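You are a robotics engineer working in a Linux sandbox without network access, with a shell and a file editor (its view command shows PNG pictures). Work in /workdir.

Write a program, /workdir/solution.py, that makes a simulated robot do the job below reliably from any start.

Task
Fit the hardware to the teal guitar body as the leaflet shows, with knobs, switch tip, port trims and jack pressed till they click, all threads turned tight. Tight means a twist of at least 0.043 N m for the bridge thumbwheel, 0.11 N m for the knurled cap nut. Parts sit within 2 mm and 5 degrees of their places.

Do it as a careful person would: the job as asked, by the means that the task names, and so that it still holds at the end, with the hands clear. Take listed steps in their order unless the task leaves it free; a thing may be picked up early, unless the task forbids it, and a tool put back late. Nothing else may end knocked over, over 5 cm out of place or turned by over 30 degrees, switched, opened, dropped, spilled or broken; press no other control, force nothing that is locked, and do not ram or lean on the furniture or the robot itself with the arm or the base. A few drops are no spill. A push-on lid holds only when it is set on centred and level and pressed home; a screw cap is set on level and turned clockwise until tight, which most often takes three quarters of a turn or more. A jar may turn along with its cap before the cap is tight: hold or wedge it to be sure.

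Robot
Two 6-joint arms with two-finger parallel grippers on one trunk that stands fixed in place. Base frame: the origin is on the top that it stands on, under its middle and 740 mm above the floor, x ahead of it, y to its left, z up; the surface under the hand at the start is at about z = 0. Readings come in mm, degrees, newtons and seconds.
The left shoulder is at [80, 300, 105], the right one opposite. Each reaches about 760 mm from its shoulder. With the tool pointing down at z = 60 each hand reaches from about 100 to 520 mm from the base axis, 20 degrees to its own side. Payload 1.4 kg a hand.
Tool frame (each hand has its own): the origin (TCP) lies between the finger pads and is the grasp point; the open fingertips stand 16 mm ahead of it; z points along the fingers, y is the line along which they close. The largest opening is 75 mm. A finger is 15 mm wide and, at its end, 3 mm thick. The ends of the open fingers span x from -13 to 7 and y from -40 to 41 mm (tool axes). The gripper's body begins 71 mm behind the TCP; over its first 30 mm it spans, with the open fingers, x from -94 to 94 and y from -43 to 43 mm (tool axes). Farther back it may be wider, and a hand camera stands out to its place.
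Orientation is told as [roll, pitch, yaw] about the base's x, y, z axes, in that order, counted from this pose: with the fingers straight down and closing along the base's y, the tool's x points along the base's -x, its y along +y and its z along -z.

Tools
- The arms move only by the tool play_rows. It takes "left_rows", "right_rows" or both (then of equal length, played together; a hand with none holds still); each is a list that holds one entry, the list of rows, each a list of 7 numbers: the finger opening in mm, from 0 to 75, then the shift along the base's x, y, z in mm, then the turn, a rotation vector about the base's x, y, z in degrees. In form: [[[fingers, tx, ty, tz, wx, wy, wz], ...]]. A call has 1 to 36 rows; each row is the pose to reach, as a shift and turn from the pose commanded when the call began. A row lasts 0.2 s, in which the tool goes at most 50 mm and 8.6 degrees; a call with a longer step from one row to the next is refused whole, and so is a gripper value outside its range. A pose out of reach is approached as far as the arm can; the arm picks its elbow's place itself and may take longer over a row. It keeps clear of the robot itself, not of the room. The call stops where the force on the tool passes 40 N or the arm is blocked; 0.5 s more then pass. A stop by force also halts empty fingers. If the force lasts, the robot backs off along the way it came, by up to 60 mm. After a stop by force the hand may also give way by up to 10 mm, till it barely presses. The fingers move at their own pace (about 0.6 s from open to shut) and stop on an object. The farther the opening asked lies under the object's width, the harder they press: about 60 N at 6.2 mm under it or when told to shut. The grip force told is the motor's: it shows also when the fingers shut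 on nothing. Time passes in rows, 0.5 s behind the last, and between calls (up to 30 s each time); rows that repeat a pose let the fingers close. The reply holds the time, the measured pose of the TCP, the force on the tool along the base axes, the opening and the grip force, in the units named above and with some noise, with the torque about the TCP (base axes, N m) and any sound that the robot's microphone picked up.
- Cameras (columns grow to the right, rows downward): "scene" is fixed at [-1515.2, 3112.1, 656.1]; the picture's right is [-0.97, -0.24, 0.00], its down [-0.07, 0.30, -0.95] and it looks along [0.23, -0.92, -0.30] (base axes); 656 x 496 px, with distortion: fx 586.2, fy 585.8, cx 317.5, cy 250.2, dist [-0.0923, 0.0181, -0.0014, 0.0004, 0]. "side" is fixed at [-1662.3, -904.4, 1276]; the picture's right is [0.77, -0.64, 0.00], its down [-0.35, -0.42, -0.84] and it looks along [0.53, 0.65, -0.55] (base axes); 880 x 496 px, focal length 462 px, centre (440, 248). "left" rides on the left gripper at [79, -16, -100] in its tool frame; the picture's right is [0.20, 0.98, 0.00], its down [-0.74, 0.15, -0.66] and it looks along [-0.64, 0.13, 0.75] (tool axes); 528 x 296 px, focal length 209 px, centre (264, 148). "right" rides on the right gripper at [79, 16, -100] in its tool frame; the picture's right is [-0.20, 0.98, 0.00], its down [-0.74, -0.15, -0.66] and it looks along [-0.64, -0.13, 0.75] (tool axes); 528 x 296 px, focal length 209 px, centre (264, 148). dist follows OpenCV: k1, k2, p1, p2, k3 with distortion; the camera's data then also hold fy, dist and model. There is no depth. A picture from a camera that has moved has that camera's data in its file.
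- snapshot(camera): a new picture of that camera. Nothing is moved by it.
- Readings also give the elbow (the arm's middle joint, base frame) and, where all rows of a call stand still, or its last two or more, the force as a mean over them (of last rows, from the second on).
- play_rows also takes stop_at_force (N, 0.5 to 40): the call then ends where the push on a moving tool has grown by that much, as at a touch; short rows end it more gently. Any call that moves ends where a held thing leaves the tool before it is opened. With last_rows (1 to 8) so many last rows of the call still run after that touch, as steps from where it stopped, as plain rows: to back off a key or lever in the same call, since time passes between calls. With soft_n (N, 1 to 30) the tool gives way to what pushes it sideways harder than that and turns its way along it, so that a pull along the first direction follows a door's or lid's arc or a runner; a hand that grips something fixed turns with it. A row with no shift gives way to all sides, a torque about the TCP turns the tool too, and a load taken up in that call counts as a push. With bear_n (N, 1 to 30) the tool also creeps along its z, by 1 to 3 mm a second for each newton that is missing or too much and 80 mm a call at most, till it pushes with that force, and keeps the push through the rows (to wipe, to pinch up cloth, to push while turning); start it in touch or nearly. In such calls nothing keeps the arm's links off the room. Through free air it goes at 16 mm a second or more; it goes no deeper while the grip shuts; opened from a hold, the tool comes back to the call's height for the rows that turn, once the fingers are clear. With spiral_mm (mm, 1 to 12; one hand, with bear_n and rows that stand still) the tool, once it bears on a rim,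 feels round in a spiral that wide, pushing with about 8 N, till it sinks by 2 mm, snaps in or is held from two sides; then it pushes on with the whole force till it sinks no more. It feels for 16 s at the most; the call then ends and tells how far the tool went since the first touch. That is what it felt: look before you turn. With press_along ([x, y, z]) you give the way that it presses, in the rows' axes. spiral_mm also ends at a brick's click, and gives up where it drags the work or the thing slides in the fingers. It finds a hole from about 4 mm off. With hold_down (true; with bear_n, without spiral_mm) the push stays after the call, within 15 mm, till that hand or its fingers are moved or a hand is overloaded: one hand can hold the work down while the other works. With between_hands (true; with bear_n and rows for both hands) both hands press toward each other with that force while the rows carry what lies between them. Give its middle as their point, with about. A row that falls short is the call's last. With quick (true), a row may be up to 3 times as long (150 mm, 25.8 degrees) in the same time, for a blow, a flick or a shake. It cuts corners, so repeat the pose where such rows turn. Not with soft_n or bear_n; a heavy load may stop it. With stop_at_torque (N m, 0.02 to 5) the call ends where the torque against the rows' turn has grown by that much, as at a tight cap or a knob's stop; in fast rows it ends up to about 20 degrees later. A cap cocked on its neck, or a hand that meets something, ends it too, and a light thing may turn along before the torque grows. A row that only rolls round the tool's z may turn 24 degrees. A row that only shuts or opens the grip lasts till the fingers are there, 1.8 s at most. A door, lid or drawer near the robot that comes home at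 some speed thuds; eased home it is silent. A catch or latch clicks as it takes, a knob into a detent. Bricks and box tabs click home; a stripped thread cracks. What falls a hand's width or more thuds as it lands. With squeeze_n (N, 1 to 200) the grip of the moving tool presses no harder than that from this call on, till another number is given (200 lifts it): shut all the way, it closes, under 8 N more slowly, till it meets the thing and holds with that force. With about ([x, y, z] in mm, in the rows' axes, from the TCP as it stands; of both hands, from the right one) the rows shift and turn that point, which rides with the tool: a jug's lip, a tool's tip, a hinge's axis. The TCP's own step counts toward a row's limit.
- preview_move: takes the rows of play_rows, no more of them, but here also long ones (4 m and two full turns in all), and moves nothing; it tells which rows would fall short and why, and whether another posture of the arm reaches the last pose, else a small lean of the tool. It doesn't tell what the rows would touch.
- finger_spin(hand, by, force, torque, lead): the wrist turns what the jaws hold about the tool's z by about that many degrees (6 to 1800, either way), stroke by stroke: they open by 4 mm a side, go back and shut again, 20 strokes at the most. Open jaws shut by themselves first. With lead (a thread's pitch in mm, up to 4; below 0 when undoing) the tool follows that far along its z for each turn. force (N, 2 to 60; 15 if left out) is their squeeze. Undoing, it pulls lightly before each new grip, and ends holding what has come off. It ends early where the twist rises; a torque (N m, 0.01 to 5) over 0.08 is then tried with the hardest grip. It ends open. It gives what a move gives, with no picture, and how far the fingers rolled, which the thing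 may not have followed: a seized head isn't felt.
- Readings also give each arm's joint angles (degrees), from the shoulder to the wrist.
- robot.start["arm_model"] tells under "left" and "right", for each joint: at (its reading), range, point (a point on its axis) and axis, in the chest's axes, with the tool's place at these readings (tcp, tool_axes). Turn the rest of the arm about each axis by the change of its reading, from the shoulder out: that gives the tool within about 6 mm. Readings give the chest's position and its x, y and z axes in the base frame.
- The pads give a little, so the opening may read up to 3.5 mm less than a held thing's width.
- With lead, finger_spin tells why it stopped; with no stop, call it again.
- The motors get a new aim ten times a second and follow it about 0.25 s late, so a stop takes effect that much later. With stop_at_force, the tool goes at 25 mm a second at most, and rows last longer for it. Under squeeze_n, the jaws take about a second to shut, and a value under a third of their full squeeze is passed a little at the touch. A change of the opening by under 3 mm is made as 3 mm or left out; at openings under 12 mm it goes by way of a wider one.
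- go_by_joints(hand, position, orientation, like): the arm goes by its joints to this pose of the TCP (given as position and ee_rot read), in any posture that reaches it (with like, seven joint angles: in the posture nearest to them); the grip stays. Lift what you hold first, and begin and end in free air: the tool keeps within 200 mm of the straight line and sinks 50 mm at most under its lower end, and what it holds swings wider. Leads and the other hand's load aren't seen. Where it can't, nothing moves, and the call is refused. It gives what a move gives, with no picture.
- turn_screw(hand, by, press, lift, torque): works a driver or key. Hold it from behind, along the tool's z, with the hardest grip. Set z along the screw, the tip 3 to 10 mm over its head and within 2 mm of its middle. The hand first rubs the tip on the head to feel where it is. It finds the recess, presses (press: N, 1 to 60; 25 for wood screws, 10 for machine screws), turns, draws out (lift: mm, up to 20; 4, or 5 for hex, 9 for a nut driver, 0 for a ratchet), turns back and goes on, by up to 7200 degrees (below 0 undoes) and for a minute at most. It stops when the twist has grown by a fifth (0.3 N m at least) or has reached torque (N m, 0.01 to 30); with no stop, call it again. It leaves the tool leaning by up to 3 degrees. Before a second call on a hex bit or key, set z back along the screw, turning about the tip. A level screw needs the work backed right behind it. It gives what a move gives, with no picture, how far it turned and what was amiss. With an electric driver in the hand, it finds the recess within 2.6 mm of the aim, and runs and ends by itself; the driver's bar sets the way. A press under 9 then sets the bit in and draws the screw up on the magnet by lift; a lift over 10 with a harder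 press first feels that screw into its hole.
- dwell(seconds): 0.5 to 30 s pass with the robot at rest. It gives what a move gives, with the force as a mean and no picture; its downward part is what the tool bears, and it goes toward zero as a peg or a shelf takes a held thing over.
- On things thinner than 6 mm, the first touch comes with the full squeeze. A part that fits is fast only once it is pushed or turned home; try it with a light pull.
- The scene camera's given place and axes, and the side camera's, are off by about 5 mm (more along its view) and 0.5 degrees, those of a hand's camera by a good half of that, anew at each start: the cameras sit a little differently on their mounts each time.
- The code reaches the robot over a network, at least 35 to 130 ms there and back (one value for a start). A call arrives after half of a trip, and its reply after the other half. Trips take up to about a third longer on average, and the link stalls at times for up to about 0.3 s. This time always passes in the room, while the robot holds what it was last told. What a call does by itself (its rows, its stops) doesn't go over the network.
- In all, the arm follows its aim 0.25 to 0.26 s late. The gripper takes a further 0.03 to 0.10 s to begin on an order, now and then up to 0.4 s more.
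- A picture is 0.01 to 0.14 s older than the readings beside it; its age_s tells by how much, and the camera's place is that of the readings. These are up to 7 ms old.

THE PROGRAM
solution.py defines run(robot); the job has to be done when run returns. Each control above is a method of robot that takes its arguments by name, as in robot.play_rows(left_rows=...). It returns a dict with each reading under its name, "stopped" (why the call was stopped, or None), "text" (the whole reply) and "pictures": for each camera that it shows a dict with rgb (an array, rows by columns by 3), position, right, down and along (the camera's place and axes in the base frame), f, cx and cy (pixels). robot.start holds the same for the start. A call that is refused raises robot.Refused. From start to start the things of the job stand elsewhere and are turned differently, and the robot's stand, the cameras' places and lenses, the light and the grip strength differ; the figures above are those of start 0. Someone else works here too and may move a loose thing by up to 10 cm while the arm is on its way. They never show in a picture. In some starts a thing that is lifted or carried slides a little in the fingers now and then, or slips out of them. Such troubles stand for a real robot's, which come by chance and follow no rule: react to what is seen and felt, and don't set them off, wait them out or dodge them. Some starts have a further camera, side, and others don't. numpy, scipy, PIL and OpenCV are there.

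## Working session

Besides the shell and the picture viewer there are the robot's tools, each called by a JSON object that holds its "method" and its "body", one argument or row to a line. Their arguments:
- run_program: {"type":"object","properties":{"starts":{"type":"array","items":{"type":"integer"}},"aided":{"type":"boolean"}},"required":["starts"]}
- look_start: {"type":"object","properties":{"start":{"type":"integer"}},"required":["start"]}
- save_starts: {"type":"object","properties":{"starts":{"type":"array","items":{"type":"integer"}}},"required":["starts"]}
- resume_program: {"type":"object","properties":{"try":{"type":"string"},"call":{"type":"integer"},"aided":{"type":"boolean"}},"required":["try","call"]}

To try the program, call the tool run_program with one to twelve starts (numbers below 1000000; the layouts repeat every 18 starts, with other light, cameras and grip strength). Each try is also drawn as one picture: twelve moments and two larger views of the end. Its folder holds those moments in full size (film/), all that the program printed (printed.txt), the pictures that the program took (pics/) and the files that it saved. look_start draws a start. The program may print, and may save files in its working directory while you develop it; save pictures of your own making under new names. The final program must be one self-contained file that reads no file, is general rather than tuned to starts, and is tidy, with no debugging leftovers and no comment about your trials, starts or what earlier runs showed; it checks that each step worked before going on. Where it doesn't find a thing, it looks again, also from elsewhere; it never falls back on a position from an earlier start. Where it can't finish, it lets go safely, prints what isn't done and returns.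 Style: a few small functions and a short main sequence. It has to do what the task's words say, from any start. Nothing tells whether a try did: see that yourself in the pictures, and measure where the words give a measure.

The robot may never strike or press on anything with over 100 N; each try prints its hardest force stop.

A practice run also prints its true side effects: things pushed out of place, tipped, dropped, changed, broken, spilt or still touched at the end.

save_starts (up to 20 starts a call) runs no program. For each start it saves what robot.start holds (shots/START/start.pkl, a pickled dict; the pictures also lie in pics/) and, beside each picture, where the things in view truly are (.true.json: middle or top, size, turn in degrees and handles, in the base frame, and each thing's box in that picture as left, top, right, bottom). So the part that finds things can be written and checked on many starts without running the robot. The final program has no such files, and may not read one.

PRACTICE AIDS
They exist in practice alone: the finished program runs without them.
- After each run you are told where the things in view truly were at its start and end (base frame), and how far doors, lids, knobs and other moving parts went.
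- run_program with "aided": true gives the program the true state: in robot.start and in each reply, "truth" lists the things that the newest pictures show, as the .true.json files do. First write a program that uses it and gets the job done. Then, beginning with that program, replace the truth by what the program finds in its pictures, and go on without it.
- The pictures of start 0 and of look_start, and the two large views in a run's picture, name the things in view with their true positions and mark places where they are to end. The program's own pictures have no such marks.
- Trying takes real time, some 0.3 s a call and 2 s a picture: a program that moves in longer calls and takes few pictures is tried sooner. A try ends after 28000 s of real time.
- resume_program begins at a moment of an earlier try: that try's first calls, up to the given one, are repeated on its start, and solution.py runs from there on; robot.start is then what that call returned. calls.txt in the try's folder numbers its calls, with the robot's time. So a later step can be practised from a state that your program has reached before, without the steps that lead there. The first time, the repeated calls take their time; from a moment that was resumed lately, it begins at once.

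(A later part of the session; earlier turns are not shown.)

{"method": "run_program", "body": {
  "starts": [0,1,2,3,4,5,6,7,8,9,13,17],
  "aided": true
}}

```text
start 0: the program ran to its end; ended at 2544 s after 1777 calls; force stops 0; side effects: none; picture: runs/016_start0/film.png
truly, at the start (base frame, mm): open black pickup middle [153.0, -444.0, 12.0], turned 109.0 degrees; covered silver pickup middle [405.0, -410.0, 12.0], turned 73.0 degrees; pickup ring middle [280.0, -615.0, 4.0], turned 174.0 degrees; pickup ring middle [548.0, -402.0, 4.0], turned -38.0 degrees; silver tailpiece middle [409.0, 131.0, 6.0], turned -75.0 degrees; control panel middle [301.0, 213.0, 18.0], turned 19.0 degrees; black knob middle [402.0, 300.0, 9.0], turned -96.0 degrees; knurled cap nut middle [326.0, -493.0, 27.0], turned -88.0 degrees; knurled cap nut middle [366.0, -492.0, 27.0], turned -88.0 degrees; amber switch tip middle [406.0, -491.0, 29.0], turned -88.0 degrees; large port trim middle [432.0, 372.0, 8.0], turned 90.0 degrees; peg board middle [346.0, -493.0, 13.0], turned -88.0 degrees; teal guitar body middle [358.0, -99.0, 29.0], turned -90.0 degrees; hardware leaflet middle [644.0, -100.0, 133.0], turned -90.0 degrees; lid middle [615.0, -650.0, 88.0], turned -90.0 degrees; biscuit tin middle [615.0, -650.0, 43.0], turned -90.0 degrees
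truly, at the end (base frame, mm): open black pickup middle [351.0, -87.0, 40.0], turned -90.0 degrees; covered silver pickup middle [352.0, -172.0, 40.0], turned 90.0 degrees; pickup ring middle [351.0, -87.0, 42.0], turned -90.0 degrees; pickup ring middle [352.0, -171.0, 42.0], turned -90.0 degrees; gold bridge middle [351.0, -43.0, 52.0], turned -91.0 degrees; silver tailpiece middle [350.0, 12.0, 47.0], turned -90.0 degrees; control panel middle [255.0, -40.0, 39.0], turned -90.0 degrees; black knob middle [255.0, 24.0, 51.0], turned -93.0 degrees; black knob middle [255.0, -7.0, 51.0], turned 91.0 degrees; black knob middle [255.0, -38.0, 51.0], turned 155.0 degrees; bridge thumbwheel middle [314.0, -43.0, 43.0], turned 61.0 degrees; knurled cap nut middle [309.0, 12.0, 56.0], turned 116.0 degrees; amber switch tip middle [256.0, -103.0, 57.0], turned 0.0 degrees; jack socket middle [214.0, -25.0, 31.0], turned 161.0 degrees; small port trim middle [467.0, -22.0, 34.0], turned 96.0 degrees; large port trim middle [459.0, -61.0, 34.0], turned 47.0 degrees
tailpiece: the tailpiece did not go in
knob: no free way was found
knob: no free way was found
knob: no free way was found
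knob: the fingers did not close well on the knob
FAILED no knob was found

start 1: the program ran to its end; ended at 2241 s after 1593 calls; force stops 0; side effects: none; picture: runs/016_start1/film.png
truly, at the start (base frame, mm): open black pickup middle [245.0, -358.0, 12.0], turned 2.0 degrees; covered silver pickup middle [395.0, -387.0, 12.0], turned 159.0 degrees; pickup ring middle [96.0, -457.0, 4.0], turned 33.0 degrees; pickup ring middle [448.0, -609.0, 4.0], turned -15.0 degrees; gold bridge middle [142.0, 134.0, 6.0], turned -58.0 degrees; silver tailpiece middle [427.0, 125.0, 6.0], turned -77.0 degrees; control panel middle [511.0, 212.0, 18.0], turned 9.0 degrees; black knob middle [439.0, 414.0, 9.0], turned -47.0 degrees; black knob middle [552.0, 320.0, 9.0], turned 91.0 degrees; bridge thumbwheel middle [265.0, -505.0, 23.0], turned -90.0 degrees; knurled cap nut middle [345.0, -505.0, 27.0], turned -90.0 degrees; bridge thumbwheel middle [305.0, -505.0, 23.0], turned -90.0 degrees; knurled cap nut middle [385.0, -505.0, 27.0], turned -90.0 degrees; amber switch tip middle [425.0, -505.0, 29.0], turned -90.0 degrees; jack socket middle [549.0, -417.0, 10.0], turned -13.0 degrees; small port trim middle [485.0, 300.0, 8.0], turned 49.0 degrees
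truly, at the end (base frame, mm): open black pickup middle [351.0, -87.0, 40.0], turned -90.0 degrees; covered silver pickup middle [351.0, -172.0, 40.0], turned -90.0 degrees; pickup ring middle [350.0, -172.0, 42.0], turned 90.0 degrees; pickup ring middle [350.0, -87.0, 42.0], turned 90.0 degrees; gold bridge middle [351.0, -43.0, 52.0], turned -90.0 degrees; silver tailpiece middle [351.0, 12.0, 47.0], turned -90.0 degrees; control panel middle [255.0, -40.0, 39.0], turned -90.0 degrees; black knob middle [255.0, -8.0, 51.0], turned 175.0 degrees; black knob middle [255.0, -70.0, 51.0], turned 60.0 degrees; black knob middle [255.0, -39.0, 51.0], turned 12.0 degrees; black knob middle [255.0, 23.0, 51.0], turned 120.0 degrees; bridge thumbwheel middle [314.0, -43.0, 43.0], turned 45.0 degrees; knurled cap nut middle [309.0, 12.0, 56.0], turned 117.0 degrees; amber switch tip middle [256.0, -104.0, 56.0], turned 0.0 degrees; jack socket middle [214.0, -25.0, 31.0], turned 150.0 degrees; small port trim middle [444.0, -105.0, 34.0], turned -130.0 degrees
bridge: the bridge was moved

start 2: the program ran to its end; ended at 2149 s after 1490 calls; force stops 0; side effects: none; picture: runs/016_start2/film.png
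truly, at the start (base frame, mm): open black pickup middle [283.0, -317.0, 12.0], turned 170.0 degrees; covered silver pickup middle [503.0, -266.0, 12.0], turned 168.0 degrees; pickup ring middle [152.0, -230.0, 4.0], turned 96.0 degrees; pickup ring middle [330.0, -474.0, 4.0], turned -129.0 degrees; gold bridge middle [124.0, 168.0, 6.0], turned -122.0 degrees; silver tailpiece middle [383.0, 272.0, 6.0], turned 90.0 degrees; control panel middle [565.0, 328.0, 18.0], turned -21.0 degrees; black knob middle [445.0, 533.0, 9.0], turned 73.0 degrees; black knob middle [459.0, 231.0, 9.0], turned -156.0 degrees; black knob middle [387.0, 498.0, 9.0], turned 96.0 degrees; bridge thumbwheel middle [359.0, -374.0, 23.0], turned -86.0 degrees; knurled cap nut middle [439.0, -368.0, 27.0], turned -86.0 degrees; bridge thumbwheel middle [399.0, -371.0, 23.0], turned -86.0 degrees; knurled cap nut middle [479.0, -365.0, 27.0], turned -86.0 degrees; amber switch tip middle [519.0, -362.0, 29.0], turned -86.0 degrees; jack socket middle [246.0, -416.0, 10.0], turned 71.0 degrees
truly, at the end (base frame, mm): open black pickup middle [351.0, 13.0, 40.0], turned 90.0 degrees; covered silver pickup middle [352.0, -72.0, 40.0], turned -90.0 degrees; pickup ring middle [353.0, -72.0, 42.0], turned -90.0 degrees; pickup ring middle [351.0, 13.0, 42.0], turned -90.0 degrees; gold bridge middle [352.0, 57.0, 50.0], turned -91.0 degrees; silver tailpiece middle [351.0, 112.0, 47.0], turned 90.0 degrees; control panel middle [257.0, 61.0, 39.0], turned -90.0 degrees; black knob middle [257.0, 62.0, 51.0], turned 175.0 degrees; black knob middle [257.0, 93.0, 51.0], turned -95.0 degrees; black knob middle [256.0, 124.0, 51.0], turned 131.0 degrees; black knob middle [257.0, 31.0,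 51.0], turned -36.0 degrees; bridge thumbwheel middle [389.0, 57.0, 43.0], turned -92.0 degrees; knurled cap nut middle [310.0, 112.0, 56.0], turned -94.0 degrees; amber switch tip middle [258.0, -3.0, 56.0], turned 122.0 degrees; jack socket middle [215.0, 75.0, 31.0], turned -156.0 degrees; small port trim middle [445.0, -5.0, 34.0], turned -174.0 degrees
unconfirmed tailpiece
thumbwheel: a pose is out of reach
thumbwheel: the thumbwheel is gone
thumbwheel: a pose is out of reach
thumbwheel: no free way was found
thumbwheel: no free way was found
thumbwheel: no free way was found
thumbwheel: no free way was found
thumbwheel: no free way was found
thumbwheel: no free way was found
thumbwheel: no free way was found
thumbwheel: no free way was found
FAILED a pose is out of reach
unconfirmed bridge
jack: the right arm was stopped: stopped in row 16 (right hand): the held thing left the tool; the commanded pose is now the measured one

start 3: the program ran to its end; ended at 2092 s after 1476 calls; force stops 0; side effects: none; picture: runs/016_start3/film.png
truly, at the start (base frame, mm): open black pickup middle [160.0, -724.0, 12.0], turned 75.0 degrees; covered silver pickup middle [392.0, -541.0, 12.0], turned -177.0 degrees; pickup ring middle [196.0, -561.0, 4.0], turned -118.0 degrees; pickup ring middle [559.0, -597.0, 4.0], turned -76.0 degrees; gold bridge middle [291.0, -92.0, 6.0], turned 90.0 degrees; silver tailpiece middle [133.0, 73.0, 6.0], turned 129.0 degrees; control panel middle [363.0, -23.0, 18.0], turned 5.0 degrees; black knob middle [285.0, 168.0, 9.0], turned 126.0 degrees; black knob middle [415.0, 193.0, 9.0], turned 16.0 degrees; black knob middle [112.0, -19.0, 9.0], turned -145.0 degrees; black knob middle [483.0, 6.0,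 9.0], turned 170.0 degrees; bridge thumbwheel middle [265.0, -705.0, 23.0], turned -90.0 degrees; knurled cap nut middle [345.0, -705.0, 27.0], turned -90.0 degrees; bridge thumbwheel middle [305.0, -705.0, 23.0], turned -90.0 degrees; knurled cap nut middle [385.0, -705.0, 27.0], turned -90.0 degrees; jack socket middle [222.0, -655.0, 10.0], turned -70.0 degrees
truly, at the end (base frame, mm): open black pickup middle [349.0, -287.0, 40.0], turned 91.0 degrees; covered silver pickup middle [350.0, -372.0, 40.0], turned -89.0 degrees; pickup ring middle [349.0, -287.0, 42.0], turned -89.0 degrees; pickup ring middle [350.0, -371.0, 42.0], turned -89.0 degrees; gold bridge middle [348.0, -242.0, 52.0], turned 90.0 degrees; silver tailpiece middle [348.0, -188.0, 47.0], turned 90.0 degrees; control panel middle [253.0, -241.0, 39.0], turned -89.0 degrees; black knob middle [253.0, -208.0, 51.0], turned 53.0 degrees; black knob middle [254.0, -270.0, 51.0], turned 72.0 degrees; black knob middle [253.0, -177.0, 51.0], turned -176.0 degrees; black knob middle [253.0, -239.0, 51.0], turned 125.0 degrees; bridge thumbwheel middle [386.0, -242.0, 43.0], turned -90.0 degrees; knurled cap nut middle [390.0, -187.0, 56.0], turned -43.0 degrees; bridge thumbwheel middle [312.0, -243.0, 43.0], turned -88.0 degrees; knurled cap nut middle [306.0, -188.0, 56.0], turned -179.0 degrees; amber switch tip middle [254.0, -304.0, 56.0], turned -59.0 degrees
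silver pickup: the silver pickup is gone
jack: no free way was found
unconfirmed jack

start 4: the program ran to its end; ended at 2238 s after 1587 calls; force stops 0; side effects: none; picture: runs/016_start4/film.png
truly, at the start (base frame, mm): open black pickup middle [126.0, 13.0, 12.0], turned 39.0 degrees; covered silver pickup middle [419.0, -82.0, 12.0], turned -20.0 degrees; pickup ring middle [334.0, -302.0, 4.0], turned 64.0 degrees; pickup ring middle [564.0, -87.0, 4.0], turned -49.0 degrees; gold bridge middle [291.0, 486.0, 6.0], turned -60.0 degrees; silver tailpiece middle [322.0, 593.0, 6.0], turned -85.0 degrees; control panel middle [383.0, 758.0, 18.0], turned 28.0 degrees; black knob middle [463.0, 601.0, 9.0], turned -67.0 degrees; black knob middle [123.0, 553.0, 9.0], turned 37.0 degrees; black knob middle [427.0, 497.0, 9.0], turned 108.0 degrees; black knob middle [508.0, 450.0, 9.0], turned -48.0 degrees; knurled cap nut middle [362.0, -181.0, 27.0], turned -84.0 degrees; amber switch tip middle [401.0, -177.0, 29.0], turned -84.0 degrees; jack socket middle [423.0, -269.0, 10.0], turned -16.0 degrees; small port trim middle [182.0, 461.0, 8.0], turned -27.0 degrees; large port trim middle [555.0, 616.0, 8.0], turned -101.0 degrees
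truly, at the end (base frame, mm): open black pickup middle [351.0, 213.0, 40.0], turned 90.0 degrees; covered silver pickup middle [351.0, 129.0, 40.0], turned -90.0 degrees; pickup ring middle [350.0, 213.0, 42.0], turned -90.0 degrees; pickup ring middle [351.0, 129.0, 42.0], turned 90.0 degrees; gold bridge middle [350.0, 258.0, 52.0], turned -90.0 degrees; silver tailpiece middle [350.0, 313.0, 47.0], turned -90.0 degrees; control panel middle [256.0, 260.0, 39.0], turned -90.0 degrees; black knob middle [256.0, 231.0, 51.0], turned -157.0 degrees; black knob middle [256.0, 293.0, 51.0], turned 92.0 degrees; black knob middle [256.0, 262.0, 51.0], turned -112.0 degrees; bridge thumbwheel middle [388.0, 258.0, 43.0], turned 166.0 degrees; knurled cap nut middle [308.0, 313.0, 56.0], turned -59.0 degrees; bridge thumbwheel middle [314.0, 258.0, 43.0], turned -76.0 degrees; amber switch tip middle [256.0, 197.0, 57.0], turned -45.0 degrees; jack socket middle [175.0, 107.0, 10.0], turned -67.0 degrees; small port trim middle [467.0, 278.0, 34.0], turned 63.0 degrees
unconfirmed black pickup
pickup ring: a pose is out of reach
bridge: the bridge was moved
unconfirmed control panel
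switch tip: a pose is out of reach
jack: no free way was found
jack: no free way was found
jack: no free way was found
jack: no free way was found
jack: no free way was found
jack: no free way was found
jack: no free way was found
jack: no free way was found
FAILED the jack could not be fitted

start 5: the program ran to its end; ended at 2183 s after 1466 calls; force stops 0; side effects: none; picture: runs/016_start5/film.png
truly, at the start (base frame, mm): open black pickup middle [646.0, -126.0, 12.0], turned 42.0 degrees; covered silver pickup middle [129.0, -44.0, 12.0], turned 44.0 degrees; pickup ring middle [311.0, -80.0, 4.0], turned -32.0 degrees; pickup ring middle [435.0, -126.0, 4.0], turned -126.0 degrees; gold bridge middle [553.0, 472.0, 6.0], turned -92.0 degrees; silver tailpiece middle [547.0, 641.0, 6.0], turned 76.0 degrees; control panel middle [405.0, 458.0, 18.0], turned -5.0 degrees; black knob middle [482.0, 528.0, 9.0], turned -166.0 degrees; amber switch tip middle [367.0, -236.0, 29.0], turned -91.0 degrees; jack socket middle [448.0, -316.0, 10.0], turned -32.0 degrees; large port trim middle [161.0, 551.0, 8.0], turned 29.0 degrees; teal guitar body middle [358.0, 201.0, 29.0], turned -90.0 degrees; peg board middle [307.0, -234.0, 13.0], turned -91.0 degrees; lid middle [615.0, -350.0, 88.0], turned -90.0 degrees; biscuit tin middle [615.0, -350.0, 43.0], turned -90.0 degrees; hardware leaflet middle [639.0, 200.0, 133.0], turned -91.0 degrees
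truly, at the end (base frame, mm): open black pickup middle [646.0, -126.0, 12.0], turned 42.0 degrees; covered silver pickup middle [351.0, 129.0, 40.0], turned 90.0 degrees; pickup ring middle [351.0, 129.0, 42.0], turned 90.0 degrees; pickup ring middle [435.0, -126.0, 4.0], turned -126.0 degrees; gold bridge middle [351.0, 258.0, 52.0], turned -90.0 degrees; silver tailpiece middle [352.0, 312.0, 47.0], turned 90.0 degrees; control panel middle [257.0, 260.0, 39.0], turned -90.0 degrees; black knob middle [257.0, 262.0, 51.0], turned 16.0 degrees; black knob middle [257.0, 231.0, 51.0], turned -53.0 degrees; black knob middle [257.0, 293.0, 51.0], turned -31.0 degrees; bridge thumbwheel middle [315.0, 257.0, 43.0], turned -76.0 degrees; knurled cap nut middle [310.0, 312.0, 56.0], turned 92.0 degrees; bridge thumbwheel middle [389.0, 257.0, 43.0], turned -177.0 degrees; amber switch tip middle [257.0, 197.0, 57.0], turned -90.0 degrees; jack socket middle [215.0, 275.0, 32.0], turned -109.0 degrees; small port trim middle [468.0, 277.0, 34.0], turned -149.0 degrees
FAILED the black pickup is out of reach
silver pickup: no free way was found
tailpiece: a pose is out of reach
cap nut: a move was refused: row 1 steps farther than a row can; nothing moved
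bridge: the bridge is gone
switch tip: a pose is out of reach
unconfirmed knob
jack: the left arm was stopped: stopped in row 5 (left hand): the held thing left the tool; the commanded pose is now the measured one
jack: no free way was found
jack: no free way was found
unconfirmed jack

start 6: the program ran to its end; ended at 1629 s after 1026 calls; force stops 0; side effects: none; picture: runs/016_start6/film.png
truly, at the start (base frame, mm): open black pickup middle [442.0, 55.0, 12.0], turned -175.0 degrees; covered silver pickup middle [103.0, -54.0, 12.0], turned -79.0 degrees; pickup ring middle [60.0, 140.0, 4.0], turned -89.0 degrees; pickup ring middle [234.0, -210.0, 4.0], turned 50.0 degrees; gold bridge middle [374.0, 675.0, 6.0], turned 3.0 degrees; silver tailpiece middle [445.0, 562.0, 6.0], turned -52.0 degrees; control panel middle [558.0, 806.0, 18.0], turned -11.0 degrees; black knob middle [303.0, 531.0, 9.0], turned -42.0 degrees; black knob middle [339.0, 595.0, 9.0], turned 16.0 degrees; amber switch tip middle [451.0, -42.0, 29.0], turned -93.0 degrees; jack socket middle [561.0, -6.0, 10.0], turned 159.0 degrees; large port trim middle [244.0, 749.0, 8.0], turned 170.0 degrees; small port trim middle [484.0, 640.0, 8.0], turned 129.0 degrees; teal guitar body middle [358.0, 301.0, 29.0], turned -90.0 degrees; lid middle [615.0, -250.0, 88.0], turned -90.0 degrees; hardware leaflet middle [644.0, 300.0, 133.0], turned -90.0 degrees
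truly, at the end (base frame, mm): open black pickup middle [351.0, 311.0, 40.0], turned -90.0 degrees; covered silver pickup middle [351.0, 228.0, 40.0], turned -90.0 degrees; pickup ring middle [350.0, 311.0, 42.0], turned 90.0 degrees; pickup ring middle [351.0, 228.0, 42.0], turned 90.0 degrees; gold bridge middle [351.0, 357.0, 52.0], turned -90.0 degrees; silver tailpiece middle [351.0, 411.0, 47.0], turned -90.0 degrees; control panel middle [558.0, 806.0, 18.0], turned -11.0 degrees; black knob middle [89.0, 477.0, 9.0], turned -101.0 degrees; bridge thumbwheel middle [388.0, 357.0, 43.0], turned 46.0 degrees; bridge thumbwheel middle [314.0, 356.0, 43.0], turned -119.0 degrees; knurled cap nut middle [309.0, 411.0, 56.0], turned -165.0 degrees; jack socket middle [69.0, 148.0, 10.0], turned 5.0 degrees; small port trim middle [444.0, 294.0, 34.0], turned 59.0 degrees; large port trim middle [459.0, 338.0, 34.0], turned 50.0 degrees; small port trim middle [467.0, 377.0, 34.0], turned 96.0 degrees
unconfirmed black pickup
bridge: the bridge was moved
unconfirmed bridge
FAILED the control panel is out of reach
jack: the fingers did not close well on the jack
jack: the fingers did not close well on the jack
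jack: the fingers did not close well on the jack
jack: the fingers did not close well on the jack
jack: the fingers did not close well on the jack
jack: no free way was found
jack: no free way was found
jack: no free way was found
FAILED the jack could not be fitted

start 7: the program ran to its end; ended at 1890 s after 1300 calls; force stops 0; side effects: none; picture: runs/016_start7/film.png
truly, at the start (base frame, mm): open black pickup middle [446.0, 18.0, 12.0], turned 89.0 degrees; covered silver pickup middle [601.0, -97.0, 12.0], turned -70.0 degrees; pickup ring middle [300.0, -225.0, 4.0], turned 8.0 degrees; pickup ring middle [127.0, 57.0, 4.0], turned 80.0 degrees; gold bridge middle [177.0, 517.0, 6.0], turned 77.0 degrees; silver tailpiece middle [532.0, 643.0, 6.0], turned 29.0 degrees; control panel middle [383.0, 575.0, 18.0], turned 40.0 degrees; black knob middle [527.0, 548.0, 9.0], turned -169.0 degrees; knurled cap nut middle [392.0, -91.0, 27.0], turned -85.0 degrees; amber switch tip middle [432.0, -88.0, 29.0], turned -85.0 degrees; small port trim middle [535.0, 781.0, 8.0], turned -84.0 degrees; teal guitar body middle [358.0, 301.0, 29.0], turned -90.0 degrees; lid middle [615.0, -250.0, 88.0], turned -90.0 degrees; hardware leaflet middle [644.0, 300.0, 133.0], turned -90.0 degrees; peg board middle [372.0, -93.0, 13.0], turned -85.0 degrees; biscuit tin middle [615.0, -250.0, 43.0], turned -90.0 degrees
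truly, at the end (base frame, mm): open black pickup middle [352.0, 311.0, 40.0], turned 90.0 degrees; covered silver pickup middle [601.0, -97.0, 12.0], turned -70.0 degrees; pickup ring middle [300.0, -225.0, 4.0], turned 8.0 degrees; pickup ring middle [351.0, 311.0, 42.0], turned 90.0 degrees; gold bridge middle [352.0, 356.0, 52.0], turned -90.0 degrees; silver tailpiece middle [532.0, 643.0, 6.0], turned 29.0 degrees; control panel middle [257.0, 359.0, 39.0], turned -90.0 degrees; black knob middle [406.0, 707.0, 9.0], turned -85.0 degrees; bridge thumbwheel middle [389.0, 356.0, 43.0], turned -117.0 degrees; knurled cap nut middle [394.0, 411.0, 56.0], turned 76.0 degrees; bridge thumbwheel middle [315.0, 356.0, 43.0], turned -136.0 degrees; knurled cap nut middle [310.0, 411.0, 56.0], turned 77.0 degrees; amber switch tip middle [257.0, 296.0, 56.0], turned -29.0 degrees; small port trim middle [468.0, 376.0, 34.0], turned 34.0 degrees; large port trim middle [460.0, 337.0, 34.0], turned 157.0 degrees; small port trim middle [445.0, 293.0, 34.0], turned -131.0 degrees
FAILED the silver pickup is out of reach
FAILED the tailpiece is out of reach
knob: no free way was found
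knob: the knob did not go in
knob: no free way was found
knob: no free way was found
knob: no free way was found
knob: no free way was found
knob: no free way was found
knob: no free way was found
FAILED a pose is out of reach
knob: no free way was found
FAILED a pose is out of reach
jack: no free way was found
jack: no free way was found
jack: no free way was found
jack: no free way was found
jack: no free way was found
jack: no free way was found
jack: no free way was found
jack: no free way was found
FAILED a pose is out of reach

start 8: the program ran to its end; ended at 2129 s after 1436 calls; force stops 0; side effects: none; picture: runs/016_start8/film.png
truly, at the start (base frame, mm): open black pickup middle [78.0, -455.0, 12.0], turned -148.0 degrees; covered silver pickup middle [257.0, -608.0, 12.0], turned -97.0 degrees; pickup ring middle [325.0, -809.0, 4.0], turned -132.0 degrees; pickup ring middle [450.0, -547.0, 4.0], turned 44.0 degrees; gold bridge middle [352.0, 235.0, 6.0], turned 102.0 degrees; silver tailpiece middle [525.0, 113.0, 6.0], turned 89.0 degrees; control panel middle [436.0, -79.0, 18.0], turned -1.0 degrees; black knob middle [513.0, 50.0, 9.0], turned -42.0 degrees; black knob middle [477.0, 166.0, 9.0], turned 2.0 degrees; jack socket middle [551.0, -669.0, 10.0], turned 150.0 degrees; large port trim middle [419.0, 66.0, 8.0], turned 164.0 degrees; small port trim middle [186.0, -59.0, 8.0], turned -73.0 degrees; teal guitar body middle [358.0, -299.0, 29.0], turned -90.0 degrees; hardware leaflet middle [642.0, -187.0, 133.0], turned -91.0 degrees; peg board middle [367.0, -693.0, 13.0], turned -86.0 degrees
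truly, at the end (base frame, mm): open black pickup middle [351.0, -287.0, 40.0], turned -90.0 degrees; covered silver pickup middle [351.0, -372.0, 40.0], turned -90.0 degrees; pickup ring middle [351.0, -372.0, 42.0], turned -90.0 degrees; pickup ring middle [351.0, -288.0, 42.0], turned 90.0 degrees; gold bridge middle [351.0, -242.0, 52.0], turned -90.0 degrees; silver tailpiece middle [351.0, -187.0, 47.0], turned -90.0 degrees; control panel middle [255.0, -240.0, 39.0], turned -90.0 degrees; black knob middle [256.0, -269.0, 51.0], turned -136.0 degrees; black knob middle [255.0, -207.0, 51.0], turned 33.0 degrees; black knob middle [255.0, -238.0, 51.0], turned -26.0 degrees; black knob middle [255.0, -176.0, 51.0], turned -113.0 degrees; knurled cap nut middle [393.0, -187.0, 56.0], turned -179.0 degrees; bridge thumbwheel middle [314.0, -243.0, 43.0], turned -92.0 degrees; knurled cap nut middle [309.0, -188.0, 56.0], turned -44.0 degrees; amber switch tip middle [256.0, -303.0, 56.0], turned -163.0 degrees; jack socket middle [214.0, -225.0, 32.0], turned 87.0 degrees
bridge: the bridge is gone
jack: no free way was found
unconfirmed jack

start 9: the program ran to its end; ended at 2408 s after 1693 calls; force stops 0; side effects: none; picture: runs/016_start9/film.png
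truly, at the start (base frame, mm): open black pickup middle [186.0, -159.0, 12.0], turned -8.0 degrees; covered silver pickup middle [291.0, -142.0, 12.0], turned -152.0 degrees; pickup ring middle [366.0, -254.0, 4.0], turned -89.0 degrees; pickup ring middle [528.0, -178.0, 4.0], turned 169.0 degrees; gold bridge middle [233.0, 401.0, 6.0], turned 2.0 degrees; silver tailpiece middle [323.0, 521.0, 6.0], turned 75.0 degrees; control panel middle [358.0, 415.0, 18.0], turned 155.0 degrees; black knob middle [229.0, 498.0, 9.0], turned 29.0 degrees; black knob middle [486.0, 431.0, 9.0], turned 122.0 degrees; black knob middle [283.0, 311.0, 9.0], turned -151.0 degrees; amber switch tip middle [336.0, -325.0, 29.0], turned -82.0 degrees; jack socket middle [452.0, -267.0, 10.0], turned -37.0 degrees; small port trim middle [501.0, 348.0, 8.0], turned -44.0 degrees; large port trim middle [586.0, 443.0, 8.0], turned -40.0 degrees; small port trim middle [608.0, 531.0, 8.0], turned 173.0 degrees; peg board middle [277.0, -333.0, 13.0], turned -82.0 degrees
truly, at the end (base frame, mm): open black pickup middle [351.0, 113.0, 40.0], turned 90.0 degrees; covered silver pickup middle [351.0, 29.0, 40.0], turned 90.0 degrees; pickup ring middle [351.0, 28.0, 42.0], turned -90.0 degrees; pickup ring middle [351.0, 113.0, 42.0], turned 90.0 degrees; gold bridge middle [351.0, 158.0, 52.0], turned -90.0 degrees; silver tailpiece middle [352.0, 212.0, 47.0], turned 90.0 degrees; control panel middle [256.0, 160.0, 39.0], turned -90.0 degrees; black knob middle [256.0, 131.0, 51.0], turned 89.0 degrees; black knob middle [256.0, 224.0, 51.0], turned -110.0 degrees; black knob middle [256.0, 162.0, 51.0], turned 98.0 degrees; black knob middle [256.0, 193.0, 51.0], turned -106.0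 degrees; bridge thumbwheel middle [388.0, 157.0, 43.0], turned 62.0 degrees; knurled cap nut middle [393.0, 212.0, 56.0], turned -17.0 degrees; bridge thumbwheel middle [314.0, 157.0, 43.0], turned 92.0 degrees; knurled cap nut middle [309.0, 212.0, 56.0], turned -17.0 degrees; amber switch tip middle [242.0, 91.0, 45.0], turned 13.0 degrees
unconfirmed tailpiece
unconfirmed switch tip
jack: no free way was found
unconfirmed jack

start 13: the program ran to its end; ended at 2246 s after 1625 calls; force stops 0; side effects: none; picture: runs/016_start13/film.png
truly, at the start (base frame, mm): open black pickup middle [475.0, -547.0, 12.0], turned 179.0 degrees; covered silver pickup middle [399.0, -631.0, 12.0], turned -110.0 degrees; pickup ring middle [61.0, -502.0, 4.0], turned -58.0 degrees; pickup ring middle [652.0, -567.0, 4.0], turned 62.0 degrees; silver tailpiece middle [352.0, 230.0, 6.0], turned -140.0 degrees; control panel middle [361.0, -46.0, 18.0], turned 2.0 degrees; black knob middle [494.0, -55.0, 9.0], turned 79.0 degrees; jack socket middle [381.0, -542.0, 10.0], turned -51.0 degrees; large port trim middle [539.0, 124.0, 8.0], turned 50.0 degrees; small port trim middle [442.0, 221.0, 8.0], turned 89.0 degrees; teal guitar body middle [358.0, -299.0, 29.0], turned -90.0 degrees; hardware leaflet middle [638.0, -264.0, 133.0], turned -90.0 degrees
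truly, at the end (base frame, mm): open black pickup middle [352.0, -288.0, 40.0], turned -90.0 degrees; covered silver pickup middle [352.0, -371.0, 40.0], turned -90.0 degrees; pickup ring middle [351.0, -287.0, 42.0], turned 90.0 degrees; pickup ring middle [352.0, -371.0, 42.0], turned 90.0 degrees; gold bridge middle [352.0, -243.0, 52.0], turned -90.0 degrees; silver tailpiece middle [352.0, -188.0, 47.0], turned 90.0 degrees; control panel middle [256.0, -240.0, 39.0], turned -90.0 degrees; black knob middle [256.0, -238.0, 51.0], turned -12.0 degrees; black knob middle [256.0, -176.0, 51.0], turned 98.0 degrees; black knob middle [256.0, -269.0, 51.0], turned 50.0 degrees; black knob middle [256.0, -207.0, 51.0], turned -16.0 degrees; bridge thumbwheel middle [389.0, -243.0, 43.0], turned -154.0 degrees; knurled cap nut middle [310.0, -188.0, 56.0], turned -149.0 degrees; bridge thumbwheel middle [315.0, -243.0, 43.0], turned -27.0 degrees; knurled cap nut middle [394.0, -188.0, 56.0], turned -150.0 degrees; amber switch tip middle [257.0, -303.0, 57.0], turned 15.0 degrees
unconfirmed tailpiece
jack: the jack is gone
jack: no free way was found
unconfirmed jack
large port trim: the right arm was stopped: stopped in row 5 (right hand): the held thing left the tool; the commanded pose is now the measured one

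start 17: the program ran to its end; ended at 2075 s after 1342 calls; force stops 0; side effects: none; picture: runs/016_start17/film.png
truly, at the start (base frame, mm): open black pickup middle [330.0, -434.0, 12.0], turned -22.0 degrees; covered silver pickup middle [502.0, -148.0, 12.0], turned -175.0 degrees; pickup ring middle [207.0, -163.0, 4.0], turned 38.0 degrees; pickup ring middle [326.0, -164.0, 4.0], turned 129.0 degrees; gold bridge middle [287.0, 489.0, 6.0], turned 134.0 degrees; silver tailpiece middle [592.0, 571.0, 6.0], turned 101.0 degrees; control panel middle [385.0, 368.0, 18.0], turned -4.0 degrees; black knob middle [418.0, 309.0, 9.0], turned -175.0 degrees; black knob middle [515.0, 499.0, 9.0], turned 46.0 degrees; knurled cap nut middle [338.0, -301.0, 27.0], turned -93.0 degrees; knurled cap nut middle [378.0, -303.0, 27.0], turned -93.0 degrees; amber switch tip middle [418.0, -305.0, 29.0], turned -93.0 degrees; jack socket middle [478.0, -371.0, 10.0], turned 150.0 degrees; large port trim middle [268.0, 586.0, 8.0], turned -83.0 degrees; small port trim middle [429.0, 464.0, 8.0], turned 21.0 degrees; peg board middle [358.0, -302.0, 13.0], turned -93.0 degrees
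truly, at the end (base frame, mm): open black pickup middle [352.0, 112.0, 40.0], turned 90.0 degrees; covered silver pickup middle [352.0, 28.0, 40.0], turned 90.0 degrees; pickup ring middle [352.0, 113.0, 42.0], turned 90.0 degrees; pickup ring middle [352.0, 28.0, 42.0], turned 90.0 degrees; gold bridge middle [352.0, 157.0, 52.0], turned 90.0 degrees; silver tailpiece middle [352.0, 212.0, 47.0], turned 90.0 degrees; control panel middle [257.0, 160.0, 39.0], turned -90.0 degrees; black knob middle [257.0, 130.0, 51.0], turned -15.0 degrees; black knob middle [257.0, 223.0, 51.0], turned -170.0 degrees; black knob middle [257.0, 192.0, 51.0], turned 1.0 degrees; black knob middle [257.0, 161.0, 51.0], turned -158.0 degrees; bridge thumbwheel middle [389.0, 157.0, 43.0], turned 45.0 degrees; knurled cap nut middle [394.0, 212.0, 56.0], turned -17.0 degrees; bridge thumbwheel middle [315.0, 157.0, 43.0], turned -60.0 degrees; knurled cap nut middle [310.0, 212.0, 56.0], turned -74.0 degrees; amber switch tip middle [256.0, 96.0, 56.0], turned -45.0 degrees
black pickup: the black pickup is not where it was
black pickup: the black pickup is gone
tailpiece: the left arm was stopped: stopped in row 5 (left hand): the held thing left the tool; the commanded pose is now the measured one
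bridge: the bridge was moved
unconfirmed bridge
jack: no free way was found
unconfirmed jack
```

```bash
cd /workdir; wc -l src/*.py; ls dev runs | head -100
```

```text
  134 src/p1_geo.py
  176 src/p2_shapes.py
  239 src/p3_vision.py
  141 src/p4_gauge.py
  272 src/p5_scene.py
  239 src/p6_arm.py
  149 src/p7_cell.py
  136 src/p8a_plan.py
  357 src/p8b_skills.py
   25 src/p9_main.py
 1868 total
dev:
ba0.py
ba1.py
ba2.py
ba3.py
crops.py
dry.py
e1.py
e2.py
e3.py
e4.py
e5.py
ed.py
env.py
kin0.py
lab.py
layouts.py
lg.py
p1_geo.py
p2_vision.py
p3_shapes.py
p4_gauge.py
sfit.py
shapefit.py
t1.py
t10.py
t11.py
t12.py
t13.py
t14.py
t15.py
t16.py
t17.py
t18.py
t19.py
t2.py
t20.py
t21.py
t22.py
t3.py
t4.py
t5.py
t6.py
t7.py
t8.py
t9.py
t_ba.py
t_ba2.py
t_body.py
t_cal.py
t_cal2.py
t_fing.py
t_fing2.py
t_fingers.py
t_parts0.py
t_parts1.py
t_parts2.py
t_parts3.py
t_parts4.py
t_parts5.py
tr.py
util.py
v.py
wrap.py
x1.py
x2.py
x3.py
z.py

runs:
002_start1
003_start0
004_start13
005_start13
005_start2
005_start6
006_start2
006_start9
007_start2
007_start20
008_start2
009_start13
009_start2
009_start7
010_start0
010_start4
010_start9
011_start0
012_start0
013_start0
013_start3
013_start9
014_start3
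015_start2
015_start3
015_start4
015_start9
016_start0
016_start1
016_start13
```

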